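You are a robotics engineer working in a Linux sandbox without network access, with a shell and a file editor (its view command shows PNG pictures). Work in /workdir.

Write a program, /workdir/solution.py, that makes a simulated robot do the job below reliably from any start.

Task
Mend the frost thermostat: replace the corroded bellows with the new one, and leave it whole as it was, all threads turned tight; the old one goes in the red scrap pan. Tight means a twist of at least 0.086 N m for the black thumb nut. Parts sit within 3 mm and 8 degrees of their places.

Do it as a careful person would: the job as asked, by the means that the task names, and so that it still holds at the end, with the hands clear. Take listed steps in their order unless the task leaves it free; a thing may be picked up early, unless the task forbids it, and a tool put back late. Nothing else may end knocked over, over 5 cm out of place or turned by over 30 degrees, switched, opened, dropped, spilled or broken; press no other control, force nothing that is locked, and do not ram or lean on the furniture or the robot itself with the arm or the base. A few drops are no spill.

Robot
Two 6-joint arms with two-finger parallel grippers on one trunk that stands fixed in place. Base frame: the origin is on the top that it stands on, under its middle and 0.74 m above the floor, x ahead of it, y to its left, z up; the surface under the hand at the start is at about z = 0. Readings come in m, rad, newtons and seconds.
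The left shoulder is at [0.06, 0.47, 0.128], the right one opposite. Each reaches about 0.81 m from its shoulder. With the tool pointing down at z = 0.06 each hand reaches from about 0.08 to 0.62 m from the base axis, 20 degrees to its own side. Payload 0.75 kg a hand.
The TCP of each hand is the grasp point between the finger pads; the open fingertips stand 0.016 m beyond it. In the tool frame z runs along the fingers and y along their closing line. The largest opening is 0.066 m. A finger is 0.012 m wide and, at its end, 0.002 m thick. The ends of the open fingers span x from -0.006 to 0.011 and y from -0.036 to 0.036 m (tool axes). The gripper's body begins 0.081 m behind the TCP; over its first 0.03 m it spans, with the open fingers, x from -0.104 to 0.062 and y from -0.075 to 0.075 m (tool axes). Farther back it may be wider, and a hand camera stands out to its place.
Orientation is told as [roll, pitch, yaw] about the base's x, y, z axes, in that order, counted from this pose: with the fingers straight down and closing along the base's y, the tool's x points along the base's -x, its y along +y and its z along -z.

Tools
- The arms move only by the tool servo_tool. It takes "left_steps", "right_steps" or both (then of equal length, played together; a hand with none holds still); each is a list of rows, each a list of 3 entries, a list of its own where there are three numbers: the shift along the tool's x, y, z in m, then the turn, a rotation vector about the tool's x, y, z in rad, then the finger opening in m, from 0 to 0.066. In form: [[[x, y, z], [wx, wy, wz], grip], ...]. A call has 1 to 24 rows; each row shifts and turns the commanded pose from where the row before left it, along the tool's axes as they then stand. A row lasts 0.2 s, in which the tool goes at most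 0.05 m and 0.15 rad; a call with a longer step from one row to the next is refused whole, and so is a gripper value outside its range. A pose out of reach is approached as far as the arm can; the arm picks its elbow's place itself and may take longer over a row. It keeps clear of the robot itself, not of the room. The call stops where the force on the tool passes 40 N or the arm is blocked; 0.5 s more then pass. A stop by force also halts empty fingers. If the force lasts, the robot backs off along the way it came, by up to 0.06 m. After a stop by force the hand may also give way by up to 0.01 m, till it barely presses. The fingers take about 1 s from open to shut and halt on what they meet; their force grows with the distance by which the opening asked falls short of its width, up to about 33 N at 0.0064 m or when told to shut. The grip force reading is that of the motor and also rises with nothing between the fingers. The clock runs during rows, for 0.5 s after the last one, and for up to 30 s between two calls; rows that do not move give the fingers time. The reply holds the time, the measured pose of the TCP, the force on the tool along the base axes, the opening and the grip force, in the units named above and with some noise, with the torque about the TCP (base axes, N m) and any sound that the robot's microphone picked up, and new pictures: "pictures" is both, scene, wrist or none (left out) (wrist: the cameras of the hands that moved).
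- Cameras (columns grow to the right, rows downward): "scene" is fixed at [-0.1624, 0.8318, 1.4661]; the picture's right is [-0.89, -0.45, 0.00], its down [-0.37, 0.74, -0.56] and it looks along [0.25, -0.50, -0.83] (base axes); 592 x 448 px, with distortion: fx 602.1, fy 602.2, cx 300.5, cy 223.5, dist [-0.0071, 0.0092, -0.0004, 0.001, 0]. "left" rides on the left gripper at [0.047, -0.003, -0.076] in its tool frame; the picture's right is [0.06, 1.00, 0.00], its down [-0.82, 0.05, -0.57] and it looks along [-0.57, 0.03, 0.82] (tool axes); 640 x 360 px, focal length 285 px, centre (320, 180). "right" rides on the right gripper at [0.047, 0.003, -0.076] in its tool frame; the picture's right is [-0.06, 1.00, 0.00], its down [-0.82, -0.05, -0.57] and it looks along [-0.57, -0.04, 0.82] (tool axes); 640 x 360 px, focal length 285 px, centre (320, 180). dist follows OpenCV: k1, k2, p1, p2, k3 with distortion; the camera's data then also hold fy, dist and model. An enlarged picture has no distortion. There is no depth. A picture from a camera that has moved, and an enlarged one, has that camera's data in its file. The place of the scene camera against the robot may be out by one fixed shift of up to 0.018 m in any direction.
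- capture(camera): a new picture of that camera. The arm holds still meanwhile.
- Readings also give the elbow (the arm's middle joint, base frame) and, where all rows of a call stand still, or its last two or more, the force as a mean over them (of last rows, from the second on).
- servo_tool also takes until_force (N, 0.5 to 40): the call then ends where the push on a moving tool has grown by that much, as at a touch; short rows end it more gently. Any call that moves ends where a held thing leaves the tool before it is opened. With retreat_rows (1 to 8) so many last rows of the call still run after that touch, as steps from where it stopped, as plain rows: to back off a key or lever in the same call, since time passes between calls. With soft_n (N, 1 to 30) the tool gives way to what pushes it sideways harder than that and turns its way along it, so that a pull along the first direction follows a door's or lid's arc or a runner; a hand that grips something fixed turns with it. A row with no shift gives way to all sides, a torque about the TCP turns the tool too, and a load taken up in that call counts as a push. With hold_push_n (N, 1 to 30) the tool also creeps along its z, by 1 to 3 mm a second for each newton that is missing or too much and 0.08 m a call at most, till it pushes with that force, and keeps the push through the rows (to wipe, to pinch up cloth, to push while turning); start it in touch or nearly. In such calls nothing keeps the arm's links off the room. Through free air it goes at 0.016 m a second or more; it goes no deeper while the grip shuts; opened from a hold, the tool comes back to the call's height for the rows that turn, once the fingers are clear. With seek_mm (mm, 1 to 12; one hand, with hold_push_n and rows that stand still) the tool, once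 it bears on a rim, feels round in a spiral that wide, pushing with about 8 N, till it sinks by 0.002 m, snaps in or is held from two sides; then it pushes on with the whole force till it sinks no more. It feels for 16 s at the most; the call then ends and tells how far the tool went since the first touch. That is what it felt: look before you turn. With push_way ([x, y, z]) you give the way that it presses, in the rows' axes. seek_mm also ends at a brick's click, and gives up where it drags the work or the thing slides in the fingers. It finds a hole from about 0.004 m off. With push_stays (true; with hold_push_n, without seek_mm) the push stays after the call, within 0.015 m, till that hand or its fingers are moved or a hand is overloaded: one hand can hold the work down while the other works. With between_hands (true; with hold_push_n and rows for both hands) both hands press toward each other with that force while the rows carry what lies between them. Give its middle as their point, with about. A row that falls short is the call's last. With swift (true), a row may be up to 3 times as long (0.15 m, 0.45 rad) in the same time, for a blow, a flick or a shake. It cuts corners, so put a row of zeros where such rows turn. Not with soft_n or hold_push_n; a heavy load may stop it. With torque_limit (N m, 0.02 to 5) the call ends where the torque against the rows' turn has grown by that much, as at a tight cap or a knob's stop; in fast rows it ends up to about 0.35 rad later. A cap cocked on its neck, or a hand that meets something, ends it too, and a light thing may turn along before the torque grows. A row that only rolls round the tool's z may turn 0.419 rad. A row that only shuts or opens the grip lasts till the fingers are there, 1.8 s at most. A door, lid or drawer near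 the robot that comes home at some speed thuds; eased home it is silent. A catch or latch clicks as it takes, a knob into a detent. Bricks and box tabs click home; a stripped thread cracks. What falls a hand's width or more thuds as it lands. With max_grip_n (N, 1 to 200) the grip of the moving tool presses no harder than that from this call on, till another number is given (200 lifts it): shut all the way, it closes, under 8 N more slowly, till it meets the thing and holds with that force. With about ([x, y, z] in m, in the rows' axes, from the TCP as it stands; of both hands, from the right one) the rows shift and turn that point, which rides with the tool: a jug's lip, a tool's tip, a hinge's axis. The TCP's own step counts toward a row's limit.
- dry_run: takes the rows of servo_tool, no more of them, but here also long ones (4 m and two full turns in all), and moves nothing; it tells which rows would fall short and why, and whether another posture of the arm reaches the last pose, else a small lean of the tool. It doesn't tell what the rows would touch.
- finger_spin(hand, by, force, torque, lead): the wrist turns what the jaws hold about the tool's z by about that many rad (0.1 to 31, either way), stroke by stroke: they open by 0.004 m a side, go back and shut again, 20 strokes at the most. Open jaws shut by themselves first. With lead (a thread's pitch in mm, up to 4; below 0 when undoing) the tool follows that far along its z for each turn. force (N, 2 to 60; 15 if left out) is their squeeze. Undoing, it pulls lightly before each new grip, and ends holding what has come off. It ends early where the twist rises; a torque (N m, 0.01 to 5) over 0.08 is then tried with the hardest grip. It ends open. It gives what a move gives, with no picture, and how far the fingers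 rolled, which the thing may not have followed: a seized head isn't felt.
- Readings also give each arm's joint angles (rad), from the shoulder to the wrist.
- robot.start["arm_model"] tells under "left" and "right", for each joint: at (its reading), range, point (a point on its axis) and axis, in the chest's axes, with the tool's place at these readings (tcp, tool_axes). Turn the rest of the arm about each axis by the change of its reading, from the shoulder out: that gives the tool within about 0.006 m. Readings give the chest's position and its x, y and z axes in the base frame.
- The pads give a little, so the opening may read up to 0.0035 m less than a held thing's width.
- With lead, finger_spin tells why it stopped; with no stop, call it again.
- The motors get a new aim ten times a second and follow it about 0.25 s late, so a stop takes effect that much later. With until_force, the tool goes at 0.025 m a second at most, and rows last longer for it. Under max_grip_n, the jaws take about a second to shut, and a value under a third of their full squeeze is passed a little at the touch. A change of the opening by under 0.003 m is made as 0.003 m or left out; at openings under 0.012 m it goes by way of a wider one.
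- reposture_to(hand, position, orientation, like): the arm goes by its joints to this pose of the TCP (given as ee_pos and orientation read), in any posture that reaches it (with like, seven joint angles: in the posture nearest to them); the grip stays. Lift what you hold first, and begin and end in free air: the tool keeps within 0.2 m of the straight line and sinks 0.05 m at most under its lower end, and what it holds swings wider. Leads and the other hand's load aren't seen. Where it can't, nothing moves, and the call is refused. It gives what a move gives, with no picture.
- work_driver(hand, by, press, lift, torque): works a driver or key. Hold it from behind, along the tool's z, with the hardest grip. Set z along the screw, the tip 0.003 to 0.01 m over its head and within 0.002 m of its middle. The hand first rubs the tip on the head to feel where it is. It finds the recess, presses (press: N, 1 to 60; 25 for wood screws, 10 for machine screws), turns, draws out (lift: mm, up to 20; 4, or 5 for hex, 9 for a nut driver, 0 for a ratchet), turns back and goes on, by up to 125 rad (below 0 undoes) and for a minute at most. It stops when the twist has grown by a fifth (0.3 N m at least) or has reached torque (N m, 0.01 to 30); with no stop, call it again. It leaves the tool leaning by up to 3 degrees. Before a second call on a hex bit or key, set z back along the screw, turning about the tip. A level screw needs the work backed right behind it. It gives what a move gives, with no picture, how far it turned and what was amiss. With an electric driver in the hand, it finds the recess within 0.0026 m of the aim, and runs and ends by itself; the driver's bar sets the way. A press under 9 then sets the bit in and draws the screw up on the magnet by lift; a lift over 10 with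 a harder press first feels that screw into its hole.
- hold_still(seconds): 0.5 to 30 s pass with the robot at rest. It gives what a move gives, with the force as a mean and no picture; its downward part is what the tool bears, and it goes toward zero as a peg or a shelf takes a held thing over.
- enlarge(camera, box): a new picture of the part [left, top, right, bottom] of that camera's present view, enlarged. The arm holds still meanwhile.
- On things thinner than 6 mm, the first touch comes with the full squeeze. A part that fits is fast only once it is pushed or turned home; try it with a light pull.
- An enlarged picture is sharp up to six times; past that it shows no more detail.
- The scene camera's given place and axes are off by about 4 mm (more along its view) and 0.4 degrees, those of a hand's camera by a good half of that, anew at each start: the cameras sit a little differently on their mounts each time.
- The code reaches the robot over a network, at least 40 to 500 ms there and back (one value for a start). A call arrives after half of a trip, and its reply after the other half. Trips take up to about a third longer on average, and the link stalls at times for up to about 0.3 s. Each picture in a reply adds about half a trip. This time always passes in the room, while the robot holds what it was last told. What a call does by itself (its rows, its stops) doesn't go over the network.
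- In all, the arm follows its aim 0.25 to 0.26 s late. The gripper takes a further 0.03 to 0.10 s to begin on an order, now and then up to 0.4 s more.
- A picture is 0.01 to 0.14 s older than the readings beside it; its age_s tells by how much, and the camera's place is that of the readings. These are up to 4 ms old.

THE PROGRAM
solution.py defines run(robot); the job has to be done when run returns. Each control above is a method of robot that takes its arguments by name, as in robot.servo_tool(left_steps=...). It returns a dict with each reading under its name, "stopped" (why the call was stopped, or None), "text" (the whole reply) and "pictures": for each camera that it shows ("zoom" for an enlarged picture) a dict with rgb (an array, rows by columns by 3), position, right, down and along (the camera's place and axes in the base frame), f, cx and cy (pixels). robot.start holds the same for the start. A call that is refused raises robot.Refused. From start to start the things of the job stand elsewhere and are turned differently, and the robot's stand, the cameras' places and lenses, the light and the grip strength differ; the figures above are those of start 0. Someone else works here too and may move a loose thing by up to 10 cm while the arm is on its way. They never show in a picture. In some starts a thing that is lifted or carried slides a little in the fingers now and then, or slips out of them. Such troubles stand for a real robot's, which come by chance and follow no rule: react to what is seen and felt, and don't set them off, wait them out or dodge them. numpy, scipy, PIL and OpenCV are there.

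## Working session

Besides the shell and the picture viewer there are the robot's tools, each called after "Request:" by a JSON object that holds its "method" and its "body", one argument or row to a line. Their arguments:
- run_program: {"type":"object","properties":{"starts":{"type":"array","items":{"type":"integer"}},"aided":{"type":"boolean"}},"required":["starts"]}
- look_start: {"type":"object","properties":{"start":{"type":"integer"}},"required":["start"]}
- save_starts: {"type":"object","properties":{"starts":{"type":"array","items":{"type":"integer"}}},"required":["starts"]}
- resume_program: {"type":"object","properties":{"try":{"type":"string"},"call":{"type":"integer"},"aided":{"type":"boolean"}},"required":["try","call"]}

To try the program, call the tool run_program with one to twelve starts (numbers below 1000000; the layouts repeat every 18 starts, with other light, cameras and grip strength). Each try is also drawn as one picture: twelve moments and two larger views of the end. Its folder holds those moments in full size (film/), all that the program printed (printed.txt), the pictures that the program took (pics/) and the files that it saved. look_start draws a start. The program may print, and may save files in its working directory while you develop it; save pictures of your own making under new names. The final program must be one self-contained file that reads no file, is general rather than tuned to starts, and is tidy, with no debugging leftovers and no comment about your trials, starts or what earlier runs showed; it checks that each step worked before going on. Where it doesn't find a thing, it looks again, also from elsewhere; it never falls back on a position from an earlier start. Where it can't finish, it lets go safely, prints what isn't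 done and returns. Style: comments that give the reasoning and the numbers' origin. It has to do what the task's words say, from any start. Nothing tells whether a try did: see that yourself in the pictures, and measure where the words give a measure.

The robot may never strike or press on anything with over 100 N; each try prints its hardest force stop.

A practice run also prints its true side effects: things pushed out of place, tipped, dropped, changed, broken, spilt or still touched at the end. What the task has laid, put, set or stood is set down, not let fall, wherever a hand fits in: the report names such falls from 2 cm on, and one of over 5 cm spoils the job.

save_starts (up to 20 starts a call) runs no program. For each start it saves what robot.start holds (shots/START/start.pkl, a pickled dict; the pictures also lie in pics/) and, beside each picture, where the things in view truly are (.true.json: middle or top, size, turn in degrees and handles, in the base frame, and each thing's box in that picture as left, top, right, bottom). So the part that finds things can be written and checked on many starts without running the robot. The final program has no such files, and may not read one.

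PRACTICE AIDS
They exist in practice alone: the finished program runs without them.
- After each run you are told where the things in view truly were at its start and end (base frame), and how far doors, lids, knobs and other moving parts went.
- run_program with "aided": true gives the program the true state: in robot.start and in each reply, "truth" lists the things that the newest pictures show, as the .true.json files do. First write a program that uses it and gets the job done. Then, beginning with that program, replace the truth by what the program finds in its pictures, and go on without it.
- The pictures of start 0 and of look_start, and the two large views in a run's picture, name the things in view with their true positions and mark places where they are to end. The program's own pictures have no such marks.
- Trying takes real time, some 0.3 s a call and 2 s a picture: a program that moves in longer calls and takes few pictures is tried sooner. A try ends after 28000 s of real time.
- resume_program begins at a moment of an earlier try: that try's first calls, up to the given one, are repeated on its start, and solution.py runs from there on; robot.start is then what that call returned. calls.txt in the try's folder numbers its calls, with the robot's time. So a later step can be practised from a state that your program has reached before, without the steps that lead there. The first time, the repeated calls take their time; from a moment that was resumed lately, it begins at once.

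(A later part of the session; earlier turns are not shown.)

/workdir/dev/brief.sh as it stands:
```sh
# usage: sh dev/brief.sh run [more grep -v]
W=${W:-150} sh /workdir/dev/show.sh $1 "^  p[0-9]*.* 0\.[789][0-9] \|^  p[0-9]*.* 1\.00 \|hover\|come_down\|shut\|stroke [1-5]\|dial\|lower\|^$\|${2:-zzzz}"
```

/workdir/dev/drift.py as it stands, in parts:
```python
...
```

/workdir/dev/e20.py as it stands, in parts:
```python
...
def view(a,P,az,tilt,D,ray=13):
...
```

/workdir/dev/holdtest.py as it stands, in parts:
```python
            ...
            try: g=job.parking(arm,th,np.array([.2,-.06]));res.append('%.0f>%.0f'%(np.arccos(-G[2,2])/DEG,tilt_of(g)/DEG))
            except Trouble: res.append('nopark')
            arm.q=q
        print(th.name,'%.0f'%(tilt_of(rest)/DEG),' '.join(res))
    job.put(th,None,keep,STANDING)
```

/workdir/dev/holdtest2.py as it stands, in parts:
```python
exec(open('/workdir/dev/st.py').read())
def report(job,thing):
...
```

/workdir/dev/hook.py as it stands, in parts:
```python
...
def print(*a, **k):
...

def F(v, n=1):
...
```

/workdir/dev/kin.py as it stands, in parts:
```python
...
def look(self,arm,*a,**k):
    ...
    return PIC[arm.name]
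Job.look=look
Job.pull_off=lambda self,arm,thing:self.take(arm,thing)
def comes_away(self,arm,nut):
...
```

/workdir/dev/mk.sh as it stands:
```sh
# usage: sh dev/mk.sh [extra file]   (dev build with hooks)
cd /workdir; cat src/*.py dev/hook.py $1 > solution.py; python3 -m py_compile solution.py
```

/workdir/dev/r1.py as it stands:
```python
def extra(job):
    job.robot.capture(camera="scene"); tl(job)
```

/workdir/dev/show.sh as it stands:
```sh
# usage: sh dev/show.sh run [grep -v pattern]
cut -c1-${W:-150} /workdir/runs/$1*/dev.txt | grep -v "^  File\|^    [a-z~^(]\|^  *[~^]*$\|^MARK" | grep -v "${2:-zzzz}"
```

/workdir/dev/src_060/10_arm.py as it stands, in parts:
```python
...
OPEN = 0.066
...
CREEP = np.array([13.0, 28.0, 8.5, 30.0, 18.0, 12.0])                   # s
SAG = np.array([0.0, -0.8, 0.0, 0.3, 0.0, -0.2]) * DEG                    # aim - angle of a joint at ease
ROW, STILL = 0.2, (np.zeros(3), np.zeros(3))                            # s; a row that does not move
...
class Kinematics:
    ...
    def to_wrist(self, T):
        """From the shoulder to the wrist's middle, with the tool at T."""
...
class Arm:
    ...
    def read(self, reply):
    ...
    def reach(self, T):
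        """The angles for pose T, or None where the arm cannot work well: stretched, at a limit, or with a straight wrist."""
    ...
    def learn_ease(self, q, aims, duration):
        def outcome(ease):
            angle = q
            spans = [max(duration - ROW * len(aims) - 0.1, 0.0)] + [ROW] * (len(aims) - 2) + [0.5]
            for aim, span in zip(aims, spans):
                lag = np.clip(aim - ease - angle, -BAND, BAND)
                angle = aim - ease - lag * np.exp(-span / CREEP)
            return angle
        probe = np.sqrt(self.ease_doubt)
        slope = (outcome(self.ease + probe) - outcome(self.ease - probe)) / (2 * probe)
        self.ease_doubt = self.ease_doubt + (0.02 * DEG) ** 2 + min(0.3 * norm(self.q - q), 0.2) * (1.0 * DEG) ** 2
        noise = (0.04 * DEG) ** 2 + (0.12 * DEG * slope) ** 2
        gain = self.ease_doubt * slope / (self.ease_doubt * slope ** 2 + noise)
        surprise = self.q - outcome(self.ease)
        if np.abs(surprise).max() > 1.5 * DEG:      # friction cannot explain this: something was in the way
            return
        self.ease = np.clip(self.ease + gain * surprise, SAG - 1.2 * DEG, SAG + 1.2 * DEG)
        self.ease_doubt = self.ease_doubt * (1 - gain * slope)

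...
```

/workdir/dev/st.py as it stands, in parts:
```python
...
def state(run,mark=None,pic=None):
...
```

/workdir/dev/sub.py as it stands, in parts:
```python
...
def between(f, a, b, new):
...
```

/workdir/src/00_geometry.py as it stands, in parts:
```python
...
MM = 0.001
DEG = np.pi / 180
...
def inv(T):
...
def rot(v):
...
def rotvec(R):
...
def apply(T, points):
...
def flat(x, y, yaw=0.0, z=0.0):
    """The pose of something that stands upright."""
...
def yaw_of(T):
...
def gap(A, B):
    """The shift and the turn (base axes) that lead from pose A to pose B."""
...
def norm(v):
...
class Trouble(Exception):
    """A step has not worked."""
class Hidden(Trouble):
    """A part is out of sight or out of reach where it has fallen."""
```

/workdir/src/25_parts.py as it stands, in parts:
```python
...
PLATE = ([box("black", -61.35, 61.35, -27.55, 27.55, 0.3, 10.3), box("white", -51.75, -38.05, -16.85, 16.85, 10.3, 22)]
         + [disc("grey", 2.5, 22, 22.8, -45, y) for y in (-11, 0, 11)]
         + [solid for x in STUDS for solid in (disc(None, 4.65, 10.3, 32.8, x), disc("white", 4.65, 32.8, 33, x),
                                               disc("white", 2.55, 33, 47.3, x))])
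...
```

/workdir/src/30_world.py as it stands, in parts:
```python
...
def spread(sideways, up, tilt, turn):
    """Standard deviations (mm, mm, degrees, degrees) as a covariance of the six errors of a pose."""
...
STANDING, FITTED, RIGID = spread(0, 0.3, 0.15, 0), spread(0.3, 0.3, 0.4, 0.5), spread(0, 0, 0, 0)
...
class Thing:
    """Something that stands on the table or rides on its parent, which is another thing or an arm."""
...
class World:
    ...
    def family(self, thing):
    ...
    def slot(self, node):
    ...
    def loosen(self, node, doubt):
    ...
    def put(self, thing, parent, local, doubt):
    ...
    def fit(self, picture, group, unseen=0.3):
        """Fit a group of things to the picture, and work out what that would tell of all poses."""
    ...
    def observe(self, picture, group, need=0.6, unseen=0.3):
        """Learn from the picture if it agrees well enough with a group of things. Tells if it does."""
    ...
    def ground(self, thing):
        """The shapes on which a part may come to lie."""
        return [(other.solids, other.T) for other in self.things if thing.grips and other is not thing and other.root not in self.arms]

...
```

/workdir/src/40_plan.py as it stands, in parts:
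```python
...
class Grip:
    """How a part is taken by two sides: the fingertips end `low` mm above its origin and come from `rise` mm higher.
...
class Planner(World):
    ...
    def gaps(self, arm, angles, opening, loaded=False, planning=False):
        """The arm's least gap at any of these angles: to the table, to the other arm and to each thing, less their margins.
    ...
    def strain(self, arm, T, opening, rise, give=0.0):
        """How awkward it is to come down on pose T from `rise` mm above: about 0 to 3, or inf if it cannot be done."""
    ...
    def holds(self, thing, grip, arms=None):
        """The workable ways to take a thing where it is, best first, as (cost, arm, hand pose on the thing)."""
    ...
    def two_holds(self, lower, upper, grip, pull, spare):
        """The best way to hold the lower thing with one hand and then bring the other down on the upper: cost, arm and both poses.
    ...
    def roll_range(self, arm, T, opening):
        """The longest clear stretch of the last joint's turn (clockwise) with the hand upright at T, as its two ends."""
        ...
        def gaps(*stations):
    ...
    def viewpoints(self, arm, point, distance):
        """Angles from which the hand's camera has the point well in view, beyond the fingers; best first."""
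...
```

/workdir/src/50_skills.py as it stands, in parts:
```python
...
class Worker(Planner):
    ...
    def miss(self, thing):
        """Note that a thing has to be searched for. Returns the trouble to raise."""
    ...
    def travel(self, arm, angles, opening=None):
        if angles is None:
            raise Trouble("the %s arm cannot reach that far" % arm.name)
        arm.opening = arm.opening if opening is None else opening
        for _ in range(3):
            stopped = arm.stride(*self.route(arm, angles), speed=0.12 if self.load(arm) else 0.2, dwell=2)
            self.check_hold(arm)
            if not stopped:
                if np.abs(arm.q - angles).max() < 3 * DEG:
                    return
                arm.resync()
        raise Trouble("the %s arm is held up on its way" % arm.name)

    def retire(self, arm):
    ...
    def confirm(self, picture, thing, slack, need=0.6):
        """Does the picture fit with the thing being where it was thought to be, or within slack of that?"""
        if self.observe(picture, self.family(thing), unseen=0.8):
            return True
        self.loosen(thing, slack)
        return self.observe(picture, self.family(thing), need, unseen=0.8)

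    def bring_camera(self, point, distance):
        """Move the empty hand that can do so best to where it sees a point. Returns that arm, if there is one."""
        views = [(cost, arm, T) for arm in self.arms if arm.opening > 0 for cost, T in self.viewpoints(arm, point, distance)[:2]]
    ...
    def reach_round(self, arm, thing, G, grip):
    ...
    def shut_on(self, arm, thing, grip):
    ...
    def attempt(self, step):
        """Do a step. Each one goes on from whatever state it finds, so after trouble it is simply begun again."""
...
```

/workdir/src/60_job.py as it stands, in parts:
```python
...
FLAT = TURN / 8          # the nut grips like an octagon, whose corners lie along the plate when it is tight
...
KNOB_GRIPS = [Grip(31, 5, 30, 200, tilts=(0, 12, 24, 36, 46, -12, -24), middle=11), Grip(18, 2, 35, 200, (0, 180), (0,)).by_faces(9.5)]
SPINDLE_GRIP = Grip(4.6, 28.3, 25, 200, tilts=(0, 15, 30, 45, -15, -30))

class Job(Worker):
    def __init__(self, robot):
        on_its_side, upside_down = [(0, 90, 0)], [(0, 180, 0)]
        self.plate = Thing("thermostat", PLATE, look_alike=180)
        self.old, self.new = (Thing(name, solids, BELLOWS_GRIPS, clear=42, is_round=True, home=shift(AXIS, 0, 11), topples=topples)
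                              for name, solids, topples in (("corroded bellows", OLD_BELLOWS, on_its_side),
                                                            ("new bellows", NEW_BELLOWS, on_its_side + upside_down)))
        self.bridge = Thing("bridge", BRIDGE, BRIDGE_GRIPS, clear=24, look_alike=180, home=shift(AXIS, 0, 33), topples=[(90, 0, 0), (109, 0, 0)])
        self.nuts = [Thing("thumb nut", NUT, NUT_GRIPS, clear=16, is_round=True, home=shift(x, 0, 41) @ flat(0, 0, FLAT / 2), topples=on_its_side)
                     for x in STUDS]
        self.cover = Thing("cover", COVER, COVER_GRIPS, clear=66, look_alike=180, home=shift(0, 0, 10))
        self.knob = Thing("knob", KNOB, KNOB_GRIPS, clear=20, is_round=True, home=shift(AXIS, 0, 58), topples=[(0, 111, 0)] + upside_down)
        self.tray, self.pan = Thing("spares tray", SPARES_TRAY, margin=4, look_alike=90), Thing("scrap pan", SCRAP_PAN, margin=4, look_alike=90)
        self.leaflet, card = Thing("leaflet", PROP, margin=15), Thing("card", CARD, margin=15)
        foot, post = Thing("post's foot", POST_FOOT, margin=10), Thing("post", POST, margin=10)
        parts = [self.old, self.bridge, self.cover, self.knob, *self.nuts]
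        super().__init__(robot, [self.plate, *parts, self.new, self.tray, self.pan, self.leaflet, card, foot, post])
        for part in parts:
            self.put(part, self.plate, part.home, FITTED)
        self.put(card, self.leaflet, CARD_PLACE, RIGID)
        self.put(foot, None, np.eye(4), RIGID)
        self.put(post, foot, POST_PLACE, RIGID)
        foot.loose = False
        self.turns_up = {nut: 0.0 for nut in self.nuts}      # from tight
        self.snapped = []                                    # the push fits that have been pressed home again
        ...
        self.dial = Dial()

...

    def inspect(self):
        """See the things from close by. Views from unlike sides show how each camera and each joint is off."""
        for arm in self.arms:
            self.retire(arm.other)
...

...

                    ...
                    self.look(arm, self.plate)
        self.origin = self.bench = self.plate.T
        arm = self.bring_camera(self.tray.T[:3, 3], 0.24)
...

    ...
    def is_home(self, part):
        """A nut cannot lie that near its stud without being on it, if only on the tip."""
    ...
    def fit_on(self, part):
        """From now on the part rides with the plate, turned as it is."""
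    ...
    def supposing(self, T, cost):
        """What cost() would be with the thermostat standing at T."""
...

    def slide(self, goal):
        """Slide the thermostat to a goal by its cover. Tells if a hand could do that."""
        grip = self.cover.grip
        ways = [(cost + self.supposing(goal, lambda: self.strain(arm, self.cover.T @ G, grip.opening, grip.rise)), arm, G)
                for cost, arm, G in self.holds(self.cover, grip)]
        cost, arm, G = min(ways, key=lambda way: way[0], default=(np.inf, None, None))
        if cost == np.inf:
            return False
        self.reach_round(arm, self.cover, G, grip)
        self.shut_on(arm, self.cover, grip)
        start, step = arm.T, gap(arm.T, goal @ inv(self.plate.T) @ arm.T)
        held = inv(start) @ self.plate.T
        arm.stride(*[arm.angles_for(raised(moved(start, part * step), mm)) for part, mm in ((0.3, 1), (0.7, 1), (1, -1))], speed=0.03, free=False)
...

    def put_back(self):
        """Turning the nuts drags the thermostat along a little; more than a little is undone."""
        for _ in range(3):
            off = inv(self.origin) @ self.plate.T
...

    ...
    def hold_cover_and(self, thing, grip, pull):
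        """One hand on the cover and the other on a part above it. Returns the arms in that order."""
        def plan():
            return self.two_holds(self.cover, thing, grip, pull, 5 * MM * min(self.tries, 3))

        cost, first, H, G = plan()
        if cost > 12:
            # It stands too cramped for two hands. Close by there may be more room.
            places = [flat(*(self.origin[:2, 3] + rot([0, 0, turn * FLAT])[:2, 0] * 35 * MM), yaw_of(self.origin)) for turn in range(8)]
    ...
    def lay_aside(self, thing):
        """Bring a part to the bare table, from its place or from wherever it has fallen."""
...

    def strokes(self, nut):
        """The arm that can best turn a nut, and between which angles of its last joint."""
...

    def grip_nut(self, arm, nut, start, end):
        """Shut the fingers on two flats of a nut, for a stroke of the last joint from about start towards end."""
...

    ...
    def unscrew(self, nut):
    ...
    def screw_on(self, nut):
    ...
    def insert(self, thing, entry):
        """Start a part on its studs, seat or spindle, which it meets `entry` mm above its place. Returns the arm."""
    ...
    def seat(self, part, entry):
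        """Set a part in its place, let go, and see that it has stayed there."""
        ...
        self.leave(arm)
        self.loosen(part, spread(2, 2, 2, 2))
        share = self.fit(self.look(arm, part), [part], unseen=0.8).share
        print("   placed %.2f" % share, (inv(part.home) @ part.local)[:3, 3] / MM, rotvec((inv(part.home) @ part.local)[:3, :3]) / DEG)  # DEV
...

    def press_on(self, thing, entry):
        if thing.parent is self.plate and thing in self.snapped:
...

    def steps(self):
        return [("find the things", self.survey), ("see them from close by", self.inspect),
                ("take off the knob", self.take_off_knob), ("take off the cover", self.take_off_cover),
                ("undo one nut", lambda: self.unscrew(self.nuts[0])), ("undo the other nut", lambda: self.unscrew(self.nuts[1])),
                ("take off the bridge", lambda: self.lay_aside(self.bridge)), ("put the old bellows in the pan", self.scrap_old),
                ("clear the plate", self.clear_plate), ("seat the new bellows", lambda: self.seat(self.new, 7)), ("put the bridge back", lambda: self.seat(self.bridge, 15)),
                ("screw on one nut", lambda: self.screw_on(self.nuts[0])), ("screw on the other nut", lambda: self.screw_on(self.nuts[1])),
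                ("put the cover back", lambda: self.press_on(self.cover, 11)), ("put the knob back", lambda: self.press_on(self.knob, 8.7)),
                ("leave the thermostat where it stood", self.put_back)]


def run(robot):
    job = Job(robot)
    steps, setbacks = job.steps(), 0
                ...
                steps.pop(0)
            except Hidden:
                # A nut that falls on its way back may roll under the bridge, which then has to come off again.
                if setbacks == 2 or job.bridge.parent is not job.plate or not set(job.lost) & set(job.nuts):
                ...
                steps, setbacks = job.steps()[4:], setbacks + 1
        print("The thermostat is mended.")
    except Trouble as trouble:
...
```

```bash
cd /workdir && export OMP_NUM_THREADS=1 && rm -rf dev/src_062 && cp -r src dev/src_062 && python3 - <<'E'
import sys; sys.path.insert(0,'/workdir/dev'); from sub import *
sub('10',"SAG = np.array([0.0, -0.8, 0.0, 0.3, 0.0, -0.2]) * DEG  ","SAG = np.array([0.0, -1.2, 0.0, 0.3, 0.0, -0.2]) * DEG  ")
sub('10',"SAG - 1.2 * DEG, SAG + 1.2 * DEG)","SAG - 1.5 * DEG, SAG + 1.5 * DEG)")
sub('50',"""        arm.opening = arm.opening if opening is None else opening
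        for _ in range(3):
""","""        opening = arm.opening if opening is None else opening
        if self.gaps(arm, [arm.q], opening).min() > 0:       # or else the fingers would strike something, and must wait
            arm.opening = opening
        for _ in range(3):
""")
sub('50',"""                if np.abs(arm.q - angles).max() < 3 * DEG:
                    return
""","""                if np.abs(arm.q - angles).max() < 3 * DEG:
                    arm.opening = opening
                    return
""")
sub('50',"""        self.loosen(thing, slack)
        return self.observe(picture, self.family(thing), need, unseen=0.8)
""","""        self.loosen(thing, slack)
        # A jolt may have cocked the loose parts on it.
        return (self.observe(picture, self.family(thing), need, unseen=0.8)
                or thing is self.landmark and self.observe(picture, [thing], 0.75))
""")
sub('60',"""SPINDLE_GRIP = ""","""PLATE_GRIPS = [Grip(55.3, 2.5, 45, 200, (0, 180), (0, 15, 30, -15, -30), (-10, 10, 30, -30))]
SPINDLE_GRIP = """)
sub('60','Thing("thermostat", PLATE, look_alike=180)','Thing("thermostat", PLATE, PLATE_GRIPS, look_alike=180)')
sub('30',"if thing.grips and other is not thing and other.root not in self.arms]","if thing.home is not None and other is not thing and other.root not in self.arms]")
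between('60','    def slide(self, goal):','        start, step = arm.T, gap(','''    def slide(self, goal):
        """Slide the thermostat to a goal, by its cover if that is on. Tells if a hand could do that."""
        part = self.cover if self.cover.parent is self.plate else self.plate
        grip = part.grip
        ways = [(cost + self.supposing(goal, lambda: self.strain(arm, part.T @ G, grip.opening, grip.rise)), arm, G)
                for cost, arm, G in self.holds(part, grip)]
        cost, arm, G = min(ways, key=lambda way: way[0], default=(np.inf, None, None))
        if cost == np.inf:
            return False
        self.reach_round(arm, part, G, grip)
        self.shut_on(arm, part, grip)
''')
sub('60','''    def put_back(self):
        """Turning the nuts drags the thermostat along a little; more than a little is undone."""
''','''    def with_room(self, plan, limit):
        """The outcome of plan(), which begins with its cost. If that is over the limit, a place close by may suit better."""
        outcome = plan()
        for distance in (35, 80) if outcome[0] > limit else ():
            places = [flat(*(self.origin[:2, 3] + rot([0, 0, turn * FLAT])[:2, 0] * distance * MM), yaw_of(self.origin)) for turn in range(8)]
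            cost, place = min(((self.supposing(T, lambda: plan()[0]), T) for T in places + [self.origin]), key=lambda way: way[0])
            if cost < outcome[0] - 3 and self.slide(place):
                self.bench, outcome = place, plan()
            if outcome[0] < np.inf:
                break
        return outcome

    def put_back(self):
        """The work may have moved the thermostat; more than a little of that is undone."""
''')
between('60','''        def plan():
            return self.two_holds(''','''        if cost == np.inf:
            raise Trouble("two hands cannot''','''        def plan():
            cost, *holds = self.two_holds(self.cover, thing, grip, pull, 5 * MM * min(self.tries, 3))
            return cost + sum(self.remoteness(nut) for nut in self.nuts), *holds

        cost, first, H, G = self.with_room(plan, 12)
''')
between('60','    def strokes(self, nut):','    def grip_nut(','''    def remoteness(self, nut):
        """A cost for a nut that even the nearer arm has to stretch for; a nearly straight arm steers badly."""
        return (max(min(norm(arm.kin.to_wrist(nut.T @ nut.grip.poses[0][1])) for arm in self.arms) - 0.545, 0) / 0.01) ** 2

    def strokes(self, nut):
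        """The arm that can best turn a nut, and between which angles of its last joint."""
        def way(arm):
            cost, G = min(((self.strain(arm, nut.T @ G, nut.grip.opening, nut.grip.rise), G) for _, G in nut.grip.poses), key=lambda way: way[0])
            low, high = self.roll_range(arm, nut.T @ G, nut.grip.opening)
            return cost + self.remoteness(nut) / 2 + (6 / (high - low - FLAT / 2) if high - low > FLAT else np.inf), arm, low, high

        cost, *best = self.with_room(lambda: min(map(way, self.arms), key=lambda way: way[0]), 20)
        if cost == np.inf:
            raise Trouble("there is no room to turn the %s" % nut.name)
        return best

''')
between('60','''            except Hidden:
                # A nut that falls''','''        print("The thermostat is mended.")''','''            except Trouble:
                # A nut may have rolled under the bridge, or the bellows has jumped from its seat: take it apart and begin anew.
                if setbacks == 2 or job.bridge.parent is not job.plate or job.new.parent is not job.plate or job.cover.parent is job.plate:
                    raise
                job.attempt(job.stand_down)
                steps, setbacks = job.steps()[4:], setbacks + 1
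''')
E
grep -n "home is not None\|\.grips" src/*.py
```

```text
src/30_world.py:62:        self.grips, self.grip = grips, grips[0] if grips else None
src/30_world.py:197:        return [(other.solids, other.T) for other in self.things if thing.home is not None and other is not thing and other.root not in self.arms]
src/30_world.py:217:        if fallen and thing.home is not None:
src/50_skills.py:179:        for grip in () if thing in self.lost else thing.grips + [grip.narrow for grip in thing.grips]:
src/60_job.py:131:        elif found and thing.home is not None and self.is_home(thing):
```

```bash
cd /workdir && export OMP_NUM_THREADS=1 && cat > /tmp/t.py <<'E'
exec(open('/workdir/dev/st.py').read())
for run,ns in (('062_start205',(85,91,99,103,108,109,110,111,116,118,119,129,130,132,133,156)),('062_start202',(84,89,90,92,115,116,117,138)),('062_start204',(88,90,115,116,117,143))):
 for n in ns:
  line='%d'%n
  for name in ('new','bridge'):
    job,p=state(run,pic=n); part=getattr(job,name)
    if part.parent is not job.plate or p.camera is job.scene: continue
    if name=='new':
        b=[t for t in job.robot.truth if 'bridge' in t['name']]; line+=' truth t%s'%(b[0]['tilt'] if b else '?')
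    job.confirm(p,job.plate,spread(6,0,0,5)); job.fit_on(part)
    job.loosen(part,spread(2,2,3,2))
    f=job.fit(p,[part],0.3); d=f.errors[job.slot(part)]
    line+='  | %s %.2f n%3d d %s tilt %.1f'%(name,f.share,len(p.last[1]),F(d[:3]/MM),norm(d[3:5])/DEG)
  print(line)
E
python3 /tmp/t.py 2>&1 | grep -v "^  p"
```

```text
85 truth t?  | new 0.91 n 95 d 0.8,0.2,0.5 tilt 0.7
91 truth t0  | new 0.67 n 33 d 0.0,0.3,-0.3 tilt 0.6  | bridge 0.92 n216 d -0.3,0.6,-0.6 tilt 0.7
99 truth t7  | new 0.81 n 46 d 2.1,4.4,0.7 tilt 1.2  | bridge 0.46 n186 d -0.1,1.5,1.3 tilt 3.2
103 truth t8  | new 0.78 n 42 d 1.7,2.8,-0.3 tilt 1.7  | bridge 0.61 n160 d -0.0,-0.6,1.5 tilt 7.3
108 truth t9  | new 0.61 n 24 d 2.2,3.5,2.1 tilt 1.6  | bridge 0.74 n157 d 0.4,0.7,1.3 tilt 7.3
109 truth t9  | new 0.04 n 47 d -0.7,0.3,0.2 tilt 0.4  | bridge 0.13 n414 d -0.1,0.0,1.2 tilt 5.4
110 truth t9  | new 0.54 n 19 d 3.6,2.3,1.2 tilt 0.8  | bridge 0.77 n131 d 0.3,0.4,1.7 tilt 3.7
111 truth t9  | new 0.77 n 33 d 2.2,3.3,0.1 tilt 2.2  | bridge 0.90 n188 d 0.5,0.5,1.6 tilt 8.0
116 truth t7  | new 0.62 n 23 d 1.8,1.5,1.2 tilt 1.2  | bridge 0.86 n198 d 0.3,0.5,1.1 tilt 6.1
118 truth t7  | new 0.61 n 20 d 2.9,0.1,1.1 tilt 1.7  | bridge 0.66 n122 d 0.3,0.3,1.3 tilt 2.8
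119 truth t7  | new 0.76 n 34 d 1.9,1.6,-0.1 tilt 0.7  | bridge 0.83 n184 d 0.6,0.3,1.3 tilt 6.5
129 truth t0  | new 0.34 n 13 d 0.0,0.2,0.0 tilt 0.2  | bridge 0.91 n175 d -0.4,0.0,0.0 tilt 0.4
130 truth t0  | new 0.65 n 20 d 0.2,-0.3,0.0 tilt 0.9  | bridge 0.77 n214 d -1.8,-0.9,-0.8 tilt 1.0
132 truth t0  | new 0.30 n 85 d 0.0,0.0,0.0 tilt 0.0  | bridge 0.56 n 60 d -0.7,-0.1,0.2 tilt 0.8
133 truth t0  | new 0.73 n 35 d 0.3,-0.4,0.3 tilt 0.9  | bridge 0.82 n182 d -0.3,0.1,-0.3 tilt 0.9
Traceback (most recent call last):
  File "/tmp/t.py", line 13, in <module>
    line+='  | %s %.2f n%3d d %s tilt %.1f'%(name,f.share,len(p.last[1]),F(d[:3]/MM),norm(d[3:5])/DEG)
                                                              ^^^^^^
AttributeError: 'Picture' object has no attribute 'last'
```

```bash
cd /workdir && export OMP_NUM_THREADS=1 && python3 - <<'E'
import sys; sys.path.insert(0,'/workdir/dev'); from sub import *
between('60','    def inspect(self):','        self.origin = self.bench = self.plate.T','''    def circle(self, arm):
        """Look at the thermostat from three unlike sides, and yield each picture."""
        def novelty(T):
            return min((norm(gap(S, T)[3:]) + 3 * norm((S - T)[:3, 2]) for S in seen), default=0)

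        self.retire(arm.other)
        seen = []
        for _ in range(3):
            views = self.viewpoints(arm, apply(self.plate.T, [0, 0, 0.05]), 0.19)
            if views:
                seen.append(min(views, key=lambda view: view[0] - novelty(view[1]))[1])
                self.travel(arm, arm.reach(seen[-1]), OPEN)
                yield self.look(arm, self.plate)

    def inspect(self):
        """See the things from close by. Views from unlike sides show how each camera and each joint is off."""
        for arm in self.arms:
            list(self.circle(arm))
''')
between('60','        self.loosen(part, spread(2, 2, 2, 2))\n','    def press_on(','''        if not self.sits(part, self.look(arm, part)):
            self.put(part, None, part.T, STANDING)
            raise self.miss(part)

    def sits(self, part, picture):
        """Does the picture show a loose part in its place?"""
        self.loosen(part, spread(2, 2, 3, 2))
        sits = self.observe(picture, [part], 0.45) and self.is_home(part)
        print("   placed", part.name, sits, "%.2f" % self.share, (inv(part.home) @ part.local)[:3, 3] / MM, rotvec((inv(part.home) @ part.local)[:3, :3]) / DEG)  # DEV
        self.fit_on(part)
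        return sits

    def check_inside(self):
        unsure = [self.new, self.bridge]
        for arm in sorted(self.arms, key=lambda arm: norm((arm.T - self.plate.T)[:3, 3])):
            for picture in self.circle(arm):
                unsure = [part for part in unsure if not self.sits(part, picture)]
                if not unsure:
                    return
        raise Hidden("the %s is not to be seen in its place" % unsure[0].name)

''')
between('60','    def steps(self):','def run(robot)','''    def steps(self):
        return [("find the things", self.survey), ("see them from close by", self.inspect),
                ("take off the knob", self.take_off_knob), ("take off the cover", self.take_off_cover),
                ("undo one nut", lambda: self.unscrew(self.nuts[0])), ("undo the other nut", lambda: self.unscrew(self.nuts[1])),
                ("take off the bridge", lambda: self.lay_aside(self.bridge)), ("put the old bellows in the pan", self.scrap_old),
                ("clear the plate", self.clear_plate), ("seat the new bellows", lambda: self.seat(self.new, 7)),
                ("put the bridge back", lambda: self.seat(self.bridge, 15)), ("screw on one nut", lambda: self.screw_on(self.nuts[0])),
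                ("screw on the other nut", lambda: self.screw_on(self.nuts[1])), ("check the inside", self.check_inside),
                ("put the cover back", lambda: self.press_on(self.cover, 11)), ("put the knob back", lambda: self.press_on(self.knob, 8.7)),
                ("leave the thermostat where it stood", self.put_back)]


''')
sub('60',"if setbacks == 2 or job.bridge.parent is not job.plate or job.new.parent is not job.plate or job.cover.parent is job.plate:","if setbacks == 2 or job.new.parent is not job.plate or job.cover.parent is job.plate:")
s=open('/workdir/dev/kin.py').read()
s=s.replace("Job.look=look\n","Job.look=look;Job.share=1\n"); open('/workdir/dev/kin.py','w').write(s)
E
time (python3 dev/kin.py 2 10 > /tmp/k0.txt 2>&1 & python3 dev/kin.py 8 17 0 > /tmp/k1.txt 2>&1; wait); cat /tmp/k0.txt /tmp/k1.txt
```

```text
2 42s kR(11) x36 t45/46 | inf | inf | kR(12) x48 t45/24 | kR(7) x38 t30/24 | kR(7) x38 t30/24 | kR(7) x38 t30/24 | kR(11) x36 t45/46 | inf | kR(11) x36 t45/46 | SLIDE True | kR(7) x38 t30/24 | PkL87 | bR(9) x38 t30/45 | PcR87 | nL321 | PtL75 | nL321 | PtL67 | PbL136 | FcR t24 | FnL t0 | FbL t0 | FtL t0 | nL321 | FtL t0 | nL321 | FcL t0 | FkL t0 | SLIDE True
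10 59s inf | kR(8) x38 t30/24 | kR(9) x38 t30/24 | inf | inf | inf | kR(8) x38 t30/24 | inf | SLIDE True | kR(8) x38 t30/24 | PkL124 | bR(9) x38 t30/45 | PcR124 | nL321 | PtL106 | nR321 | PtR117 | PbR195 | FcR t0 | FnL t12 | FbR t0 | FtL t0 | nL321 | FtR t0 | nR321 | FcR t0 | FkL t0 | SLIDE True
8 49s kL(6) x-26 t30/24 | kL(6) x-26 t30/24 | kL(6) x-26 t30/24 | kL(6) x-26 t30/24 | kL(6) x-26 t30/24 | kL(6) x-26 t30/24 | kL(6) x-26 t30/24 | kL(6) x-26 t30/24 | kL(6) x-26 t30/24 | kL(6) x-26 t30/24 | SLIDE True | kL(6) x-26 t30/24 | PkR87 | bL(7) x-14 t30/45 | PcL91 | nL321 | PtL75 | nR321 | PtR60 | PbL138 | FcR t12 | FnL t0 | FbL t12 | FtL t0 | nL321 | FtR t0 | nR321 | FcL t0 | FkR t12 | SLIDE True
17 37s kR(6) x-26 t30/24 | PkL114 | bR(7) x-26 t30/30 | PcR109 | nR321 | PtR75 | nL217 | PtL81 | PbR142 | FcL t0 | FnR t12 | FbL t0 | FtR t0 | nR321 | FtR t0 | nR208 | FcR t0 | FkL t0
0 30s kR(8) x38 t30/24 | PkL87 | bL(8) x-14 t30/45 | PcL150 | nL321 | PtL75 | nR321 | PtR75 | PbR150 | FcR t0 | FnL t0 | FbR t0 | FtL t0 | nL321 | FtR t0 | nR321 | FcR t0 | FkL t0
real	1m55.933s
user	3m34.414s
sys	0m1.430s
```

```bash
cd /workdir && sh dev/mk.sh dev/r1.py
```

```text
(no output)
```

Request:
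{"method": "run_program", "body": {
  "starts": [218,206,207,208,209,210,212,215],
  "aided": true
}}

```text
start 218: the program ran to its end; ended at 1791 s after 763 calls; force stops 0; side effects: none; picture: runs/063_start218/film.png
truly, at the start (base frame, m): thermostat wall plate middle [0.369, 0.053, 0.025], turned -54.0 degrees; new bellows middle [0.159, 0.23, 0.015], turned -121.0 degrees; vented cover middle [0.369, 0.053, 0.034], turned -54.0 degrees; temperature knob middle [0.374, 0.046, 0.067], turned -54.0 degrees; red scrap pan top [0.29, -0.22, 0.004], turned -90.0 degrees; leaflet middle [0.595, 0.099, 0.133], turned -102.0 degrees; scrap pan middle [0.29, -0.22, 0.015], turned -90.0 degrees; spares tray middle [0.159, 0.23, 0.012], turned -121.0 degrees
truly, at the end (base frame, m): thermostat wall plate middle [0.369, 0.055, 0.025], turned -54.0 degrees; black thumb nut middle [0.396, 0.018, 0.046], turned -47.0 degrees; vented cover middle [0.369, 0.055, 0.034], turned -54.0 degrees; temperature knob middle [0.374, 0.049, 0.067], turned -55.0 degrees; corroded bellows middle [0.29, -0.217, 0.015], turned -178.0 degrees; red scrap pan top [0.29, -0.22, 0.004], turned -90.0 degrees; spares tray middle [0.159, 0.23, 0.012], turned -121.0 degrees; scrap pan middle [0.29, -0.22, 0.015], turned -90.0 degrees

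start 206: the program ran to its end; ended at 1698 s after 762 calls; force stops 0; side effects: none; picture: runs/063_start206/film.png
truly, at the start (base frame, m): thermostat wall plate middle [0.387, -0.002, 0.025], turned -109.0 degrees; new bellows middle [0.203, 0.208, 0.015], turned -76.0 degrees; vented cover middle [0.387, -0.002, 0.034], turned -109.0 degrees; temperature knob middle [0.385, -0.009, 0.067], turned -109.0 degrees; red scrap pan top [0.29, -0.27, 0.004], turned -90.0 degrees; scrap pan middle [0.29, -0.27, 0.015], turned -90.0 degrees; spares tray middle [0.203, 0.208, 0.012], turned -76.0 degrees; leaflet middle [0.613, -0.101, 0.133], turned -85.0 degrees
truly, at the end (base frame, m): thermostat wall plate middle [0.381, 0.0, 0.025], turned -108.0 degrees; switch bridge middle [0.379, -0.008, 0.05], turned 71.0 degrees; vented cover middle [0.381, 0.0, 0.034], turned -108.0 degrees; temperature knob middle [0.379, -0.007, 0.067], turned -110.0 degrees; corroded bellows middle [0.289, -0.265, 0.015], turned 152.0 degrees; red scrap pan top [0.29, -0.27, 0.004], turned -90.0 degrees; scrap pan middle [0.29, -0.27, 0.015], turned -90.0 degrees; spares tray middle [0.203, 0.208, 0.012], turned -76.0 degrees

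start 207: the program ran to its end; ended at 1381 s after 716 calls; force stops 0; side effects: none; picture: runs/063_start207/film.png
truly, at the start (base frame, m): thermostat wall plate middle [0.125, -0.053, 0.025], turned 77.0 degrees; new bellows middle [0.107, -0.276, 0.015], turned 69.0 degrees; vented cover middle [0.125, -0.053, 0.034], turned 77.0 degrees; temperature knob middle [0.127, -0.045, 0.067], turned 77.0 degrees; spares tray middle [0.107, -0.276, 0.012], turned 69.0 degrees; scrap pan middle [0.06, 0.27, 0.015], turned 90.0 degrees
truly, at the end (base frame, m): thermostat wall plate middle [0.124, -0.061, 0.025], turned 77.0 degrees; switch bridge middle [0.126, -0.053, 0.05], turned 78.0 degrees; vented cover middle [0.124, -0.061, 0.034], turned 78.0 degrees; temperature knob middle [0.126, -0.053, 0.067], turned 78.0 degrees; spares tray middle [0.107, -0.276, 0.012], turned 69.0 degrees; scrap pan middle [0.06, 0.27, 0.015], turned 90.0 degrees

start 208: the program ran to its end; ended at 1391 s after 715 calls; force stops 0; side effects: none; picture: runs/063_start208/film.png
truly, at the start (base frame, m): thermostat wall plate middle [0.093, 0.049, 0.025], turned -87.0 degrees; new bellows middle [-0.006, 0.287, 0.015], turned -57.0 degrees; vented cover middle [0.093, 0.049, 0.034], turned -87.0 degrees; temperature knob middle [0.093, 0.042, 0.067], turned -87.0 degrees; red scrap pan top [0.04, -0.27, 0.004], turned -90.0 degrees; leaflet middle [0.32, 0.082, 0.133], turned -74.0 degrees; scrap pan middle [0.04, -0.27, 0.015], turned -90.0 degrees; spares tray middle [-0.006, 0.287, 0.012], turned -57.0 degrees
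truly, at the end (base frame, m): thermostat wall plate middle [0.094, 0.049, 0.025], turned -86.0 degrees; black thumb nut middle [0.097, 0.003, 0.046], turned -77.0 degrees; vented cover middle [0.094, 0.049, 0.034], turned -87.0 degrees; temperature knob middle [0.095, 0.041, 0.067], turned -84.0 degrees; corroded bellows middle [0.04, -0.273, 0.015], turned -60.0 degrees; red scrap pan top [0.04, -0.27, 0.004], turned -90.0 degrees; scrap pan middle [0.04, -0.27, 0.015], turned -90.0 degrees; leaflet middle [0.32, 0.082, 0.133], turned -74.0 degrees; spares tray middle [-0.006, 0.287, 0.012], turned -57.0 degrees

start 209: the program ran to its end; ended at 1343 s after 726 calls; force stops 0; side effects: none; picture: runs/063_start209/film.png
truly, at the start (base frame, m): thermostat wall plate middle [0.303, -0.076, 0.025], turned -116.0 degrees; new bellows middle [0.255, 0.163, 0.015], turned -92.0 degrees; vented cover middle [0.303, -0.076, 0.034], turned -116.0 degrees; temperature knob middle [0.299, -0.083, 0.067], turned -116.0 degrees; scrap pan middle [0.29, -0.37, 0.015], turned -90.0 degrees; spares tray middle [0.255, 0.163, 0.012], turned -92.0 degrees; leaflet middle [0.551, -0.139, 0.133], turned -103.0 degrees
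truly, at the end (base frame, m): thermostat wall plate middle [0.296, -0.074, 0.025], turned -119.0 degrees; new bellows middle [0.292, -0.081, 0.022], turned -61.0 degrees; switch bridge middle [0.292, -0.081, 0.05], turned -119.0 degrees; black thumb nut middle [0.311, -0.048, 0.046], turned -110.0 degrees; black thumb nut middle [0.274, -0.114, 0.046], turned -163.0 degrees; vented cover middle [0.296, -0.074, 0.034], turned -119.0 degrees; temperature knob middle [0.293, -0.081, 0.067], turned -118.0 degrees; corroded bellows middle [0.289, -0.369, 0.015], turned -151.0 degrees; red scrap pan top [0.29, -0.37, 0.004], turned -90.0 degrees; scrap pan middle [0.29, -0.37, 0.015], turned -90.0 degrees; spares tray middle [0.255, 0.163, 0.012], turned -92.0 degrees

start 210: the program ran to its end; ended at 1417 s after 681 calls; force stops 0; side effects: none; picture: runs/063_start210/film.png
truly, at the start (base frame, m): thermostat wall plate middle [0.176, 0.023, 0.025], turned -116.0 degrees; new bellows middle [0.068, 0.279, 0.015], turned -67.0 degrees; vented cover middle [0.176, 0.023, 0.034], turned -116.0 degrees; temperature knob middle [0.173, 0.016, 0.067], turned -116.0 degrees; red scrap pan top [0.09, -0.22, 0.004], turned -90.0 degrees; leaflet middle [0.379, -0.003, 0.133], turned -88.0 degrees; scrap pan middle [0.09, -0.22, 0.015], turned -90.0 degrees; spares tray middle [0.068, 0.279, 0.012], turned -67.0 degrees
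truly, at the end (base frame, m): thermostat wall plate middle [0.175, 0.022, 0.025], turned -113.0 degrees; switch bridge middle [0.172, 0.015, 0.05], turned -114.0 degrees; black thumb nut middle [0.157, -0.021, 0.046], turned -103.0 degrees; vented cover middle [0.175, 0.022, 0.034], turned -113.0 degrees; temperature knob middle [0.172, 0.014, 0.067], turned -115.0 degrees; corroded bellows middle [0.093, -0.216, 0.015], turned -94.0 degrees; red scrap pan top [0.09, -0.22, 0.004], turned -90.0 degrees; spares tray middle [0.068, 0.279, 0.012], turned -67.0 degrees; scrap pan middle [0.09, -0.22, 0.015], turned -90.0 degrees

start 212: the program ran to its end; ended at 1370 s after 655 calls; force stops 0; side effects: none; picture: runs/063_start212/film.png
truly, at the start (base frame, m): thermostat wall plate middle [0.287, 0.075, 0.025], turned -112.0 degrees; new bellows middle [0.076, 0.241, 0.015], turned -69.0 degrees; vented cover middle [0.287, 0.075, 0.034], turned -112.0 degrees; temperature knob middle [0.284, 0.067, 0.067], turned -112.0 degrees; red scrap pan top [0.14, -0.17, 0.004], turned -90.0 degrees; leaflet middle [0.529, 0.179, 0.133], turned -92.0 degrees; scrap pan middle [0.14, -0.17, 0.015], turned -90.0 degrees; spares tray middle [0.076, 0.241, 0.012], turned -69.0 degrees
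truly, at the end (base frame, m): thermostat wall plate middle [0.287, 0.073, 0.025], turned -116.0 degrees; new bellows middle [0.284, 0.066, 0.022], turned -65.0 degrees; vented cover middle [0.287, 0.073, 0.034], turned -116.0 degrees; temperature knob middle [0.284, 0.066, 0.067], turned -119.0 degrees; corroded bellows middle [0.145, -0.165, 0.015], turned -1.0 degrees; red scrap pan top [0.14, -0.17, 0.004], turned -90.0 degrees; spares tray middle [0.076, 0.241, 0.012], turned -69.0 degrees; scrap pan middle [0.14, -0.17, 0.015], turned -90.0 degrees; leaflet middle [0.529, 0.179, 0.133], turned -92.0 degrees

start 215: the program ran to its end; ended at 1972 s after 1058 calls; force stops 0; side effects: none; picture: runs/063_start215/film.png
truly, at the start (base frame, m): thermostat wall plate middle [0.137, -0.024, 0.025], turned 168.0 degrees; new bellows middle [0.019, -0.232, 0.015], turned 104.0 degrees; vented cover middle [0.137, -0.024, 0.034], turned 168.0 degrees; temperature knob middle [0.129, -0.022, 0.067], turned 168.0 degrees; red scrap pan top [0.06, 0.17, 0.004], turned 90.0 degrees; scrap pan middle [0.06, 0.17, 0.015], turned 90.0 degrees; spares tray middle [0.019, -0.232, 0.012], turned 104.0 degrees
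truly, at the end (base frame, m): thermostat wall plate middle [0.158, -0.006, 0.025], turned 167.0 degrees; new bellows middle [0.15, -0.004, 0.022], turned 1.0 degrees; switch bridge middle [0.15, -0.004, 0.051], turned 167.0 degrees; black thumb nut middle [0.187, -0.013, 0.046], turned 179.0 degrees; black thumb nut middle [0.083, -0.08, 0.005], turned 92.0 degrees; vented cover middle [0.257, -0.044, 0.024], turned -102.0 degrees; temperature knob middle [0.192, 0.097, 0.01], turned 168.0 degrees; corroded bellows middle [0.063, 0.172, 0.015], turned 122.0 degrees; red scrap pan top [0.06, 0.17, 0.004], turned 90.0 degrees; spares tray middle [0.019, -0.232, 0.012], turned 104.0 degrees; scrap pan middle [0.06, 0.17, 0.015], turned 90.0 degrees; leaflet middle [-0.191, -0.044, 0.133], turned 89.0 degrees
EXC <run_path>.Trouble: the thumb nut is not where it was
```

```bash
cd /workdir; for s in 218 206 207 208 209 210 212; do echo == $s; grep -E "TROUBLE|END|placed|left the tool|robot's|reposture" runs/063_start$s/dev.txt | cut -c1-130; done
```

```text
== 218
   TROUBLE the spares tray is not where it was
   placed new bellows True 0.92 -0.10,-0.19,0.57 0.5,0.2,60.1
   placed bridge True 0.90 0.51,-0.07,-0.85 -0.78,-0.14,-0.04
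   TROUBLE the thumb nut is not where it was
   placed new bellows True 0.48 -1.1,-0.1,1.0 0.4,-0.3,60.1
   placed bridge True 0.81 0.86,-0.40,-0.87 -0.23,-0.87,0.10
   [761] reposture_to None | 
END calls 763 pictures 169 real 2769
== 206
   placed new bellows True 0.92 -0.1,0.2,1.3 -0.5,-0.3,90.1
   TROUBLE the bridge is not where it was
   placed bridge True 0.90 0.29,0.38,-0.57 -1.2,-0.3,-0.1
   placed new bellows True 0.56 0.42,0.03,0.90 0.0,0.2,90.1
   placed bridge True 0.83 0.04,0.17,-0.14 0.09,0.21,-0.52
END calls 762 pictures 161 real 2686
== 207
   placed new bellows True 0.92 -0.1,-0.5,1.9 -0.0,-0.3,-89.2
   TROUBLE the bridge is not where it was
   placed bridge True 0.92 -0.65,0.01,-0.65 -0.20,-0.14,-0.24
   placed new bellows True 0.56 -0.6,-0.6,1.9 -0.7,-0.7,-89.2
   placed bridge True 0.81 -0.2,-0.3,1.1 -0.33,-0.11,-0.05
END calls 716 pictures 172 real 2222
== 208
   TROUBLE the scrap pan is not where it was
   placed new bellows True 0.89 0.17,0.22,0.91 -0.1,-0.6,119.8
   placed bridge True 0.81 0.28,0.00,-0.58 0.92,-0.08,0.14
   placed new bellows True 0.59 -0.2,0.1,1.3 -0.1,-0.4,119.8
   placed bridge True 0.89 0.2,0.4,-1.0 -0.08,0.00,-0.51
   [670] reposture_to None | 
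END calls 715 pictures 161 real 2245
== 209
   TROUBLE the scrap pan is not where it was
   placed new bellows True 0.92 -0.4,0.2,1.1 0.6,0.7,150.1
   placed bridge True 0.93 -0.30,-0.39,-0.05 -0.75,-0.11,-0.04
   TROUBLE the thumb nut is not where it was
   TROUBLE the thumb nut is not where it was
   placed new bellows True 0.50 -0.2,-0.2,2.0 -0.0,-0.1,150.1
   placed bridge True 0.92 0.36,-0.45,0.74 -0.71,0.17,-0.56
END calls 726 pictures 171 real 2093
== 210
   TROUBLE the scrap pan is not where it was
   placed new bellows True 0.89 0.87,-0.18,0.51 0.0,-0.3,90.2
   placed bridge True 0.91 0.02,-0.10,-0.62 -0.72,0.02,0.12
   placed new bellows True 0.50 -0.16,0.26,0.68 -0.0,0.7,90.2
   placed bridge True 0.90 -0.65,-0.19,-0.50 -0.5,1.1,-0.6
END calls 681 pictures 163 real 2251
== 212
   placed new bellows True 0.92 0.16,0.27,0.60 -1.4,0.6,120.0
   placed bridge True 0.94 -0.3,0.3,-1.0 -0.50,-0.16,-0.08
   placed new bellows True 0.63 -0.01,-0.63,0.39 -0.0,0.3,120.0
   placed bridge True 0.94 -0.53,0.17,-0.04 0.83,-0.45,0.04
END calls 655 pictures 153 real 2205
```

```bash
cd /workdir && W=200 sh dev/brief.sh 063_start215 | sed -n '/STEP 7/,$p' | head -150
```

```text
STEP 7 put the old bellows in the pan real 2289
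  p156 c744 l thermo 0.66 n=30 d=-0.8,-0.8,-0.4 0.2 e -6,-0,-0 1
STEP 8 clear the plate real 2343
STEP 9 seat the new bellows real 2343
   insert -0.0,0.3,1.0 0.13,-0.03,-0.03 F 1.4,3.8,4.0
   seated 0.14 2.0,4.3,10.9
   placed new bellows True 0.90 -0.43,-0.35,0.70 0.8,0.9,90.0
STEP 10 put the bridge back real 2402
   insert 0.1,-0.6,9.0 -0.09,-0.13,0.07 F 0.3,3.3,4.0
   seated -0.87 1.0,3.6,9.2
   placed bridge True 0.90 -0.31,-0.89,-0.78 0.02,0.49,0.03
STEP 11 screw on one nut real 2463
   insert 0.3,0.2,5.7 0.09,-0.22,0.06 F -0.4,3.3,5.1
   stroke 0.37 0.5,2.1,13.5 -0.21,0.05,0.09 -0.0,0.2,19.6 0.0138 strayed -0.3,-1.8 -0.15
   stroke 0.27 2.2,5.0,17.5 -0.20,-0.01,0.06 -0.3,0.2,20.2 0.0138 strayed -0.3,-2.1 -0.24
   stroke 0.16 1.8,8.3,20.4 -0.37,0.03,0.06 -0.4,-0.0,20.2 0.0138 strayed -0.18,-0.87 -0.06
   stroke 0.05 0.2,0.6,18.7 -0.11,-0.05,0.20 -0.3,0.0,19.9 0.0138 strayed -0.2,-1.3 0.00
   [896] servo_tool stopped in row 3 (right hand): the torque grew by the amount asked; the commanded pose is now the measured one | stopped in row 3 (right hand): the torque grew by the amount asked;
   stroke 0.05 1.1,4.0,2.0 -0.21,-0.04,-0.09 -0.3,0.0,19.7 0.0138 strayed 0.0,-1.7 -0.27
   [899] servo_tool stopped in row 3 (right hand): the torque grew by the amount asked; the commanded pose is now the measured one | stopped in row 3 (right hand): the torque grew by the amount asked;
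   stroke 0.04 1.5,2.0,2.4 -0.26,0.25,-0.12 -0.3,-0.0,19.6 0.0138 strayed -0.2,-1.9 -0.04
  p193 c903 r thermo 0.62 n=262 d=1.8,2.6,-0.9 0.6 e -4,2,0 -1
STEP 12 screw on the other nut real 2849
   TROUBLE the thumb nut is not where it was
     rank thumb nut 1.01 0.81 b0.16 t0 79,-79,0 | 0.72 0.60 b0.11 t90 84,-78,8 | 0.72 0.60 b0.11 t90 83,-77,8 63
     rank thumb nut 1.01 0.81 b0.16 t0 79,-79,0 | 0.79 0.66 b0.11 t90 84,-78,8 | 0.70 0.58 b0.11 t90 76,-84,8 8
     rank thumb nut 1.17 0.80 b0.16 t0 79,-80,0 | 0.49 0.33 b0.11 t90 84,-78,8 | 0.45 0.32 b0.11 t90 74,-82,8 7
   TROUBLE the thumb nut is not where it was
     rank thumb nut 1.02 0.82 b0.16 t0 79,-80,-0 | 0.85 0.70 b0.13 t90 77,-85,8 | 0.84 0.68 b0.13 t90 79,-86,8 66
     rank thumb nut 1.02 0.82 b0.16 t0 79,-80,-0 | 0.83 0.68 b0.13 t90 79,-86,8 | 0.82 0.67 b0.13 t90 79,-76,8 8
     rank thumb nut 1.22 0.83 b0.16 t0 79,-80,-0 | 0.64 0.40 b0.13 t90 76,-85,8 | 0.55 0.36 b0.13 t90 81,-86,8 7
   TROUBLE the thumb nut is not where it was
     rank thumb nut 1.02 0.82 b0.16 t0 79,-79,-0 | 0.82 0.68 b0.12 t90 78,-75,8 | 0.82 0.68 b0.12 t90 79,-85,8 98
     rank thumb nut 1.02 0.82 b0.16 t0 79,-79,-0 | 0.83 0.68 b0.12 t90 79,-85,8 | 0.82 0.68 b0.12 t90 78,-75,8 8
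     rank thumb nut 1.19 0.82 b0.16 t0 79,-80,-0 | 0.65 0.41 b0.12 t90 76,-85,8 | 0.65 0.41 b0.12 t90 83,-78,8 6
   TROUBLE the thumb nut is not where it was
     rank thumb nut 1.03 0.82 b0.16 t0 79,-80,-0 | 0.82 0.66 b0.14 t90 79,-76,8 | 0.77 0.62 b0.14 t90 81,-84,8 66
     rank thumb nut 1.03 0.82 b0.16 t0 79,-80,-0 | 0.78 0.63 b0.14 t90 78,-76,8 | 0.78 0.63 b0.14 t90 78,-85,8 8
     rank thumb nut 1.23 0.83 b0.16 t0 79,-80,-0 | 0.62 0.40 b0.14 t90 74,-78,8 | 0.60 0.36 b0.14 t90 76,-85,8 8
   TROUBLE the thumb nut is not where it was
     rank thumb nut 1.02 0.82 b0.16 t0 79,-80,-0 | 0.86 0.71 b0.12 t90 77,-85,8 | 0.82 0.69 b0.12 t90 79,-76,8 66
     rank thumb nut 1.02 0.82 b0.16 t0 79,-80,-0 | 0.84 0.69 b0.12 t90 77,-85,8 | 0.77 0.64 b0.12 t90 79,-76,8 8
     rank thumb nut 1.22 0.84 b0.16 t0 79,-80,-0 | 0.59 0.39 b0.12 t90 75,-77,8 | 0.57 0.34 b0.12 t90 78,-76,8 8
   TROUBLE the thumb nut is not where it was
     rank thumb nut 1.03 0.82 b0.16 t0 79,-80,-0 | 0.79 0.65 b0.12 t90 80,-76,8 | 0.78 0.64 b0.12 t90 78,-86,8 65
     rank thumb nut 1.03 0.82 b0.16 t0 79,-80,-0 | 0.89 0.75 b0.12 t90 79,-85,8 | 0.75 0.62 b0.12 t90 80,-76,8 8
     rank thumb nut 1.25 0.85 b0.16 t0 79,-80,-0 | 0.65 0.44 b0.12 t90 76,-77,8 | 0.64 0.42 b0.12 t90 81,-85,8 8
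   TROUBLE the thumb nut is not where it was
     rank thumb nut 1.03 0.82 b0.16 t0 79,-79,-0 | 0.74 0.59 b0.12 t90 81,-76,8 | 0.73 0.58 b0.12 t90 78,-86,8 66
     rank thumb nut 1.03 0.82 b0.16 t0 79,-79,-0 | 0.73 0.58 b0.12 t90 78,-86,8 | 0.72 0.58 b0.12 t90 81,-84,8 8
     rank thumb nut 1.24 0.85 b0.16 t0 79,-80,-0 | 0.65 0.43 b0.12 t90 83,-78,8 | 0.59 0.37 b0.12 t90 81,-85,8 7
   TROUBLE the thumb nut is not where it was
Traceback (most recent call last):
<run_path>.Trouble: the thumb nut is not where it was
END calls 1058 pictures 239 real 3106
```

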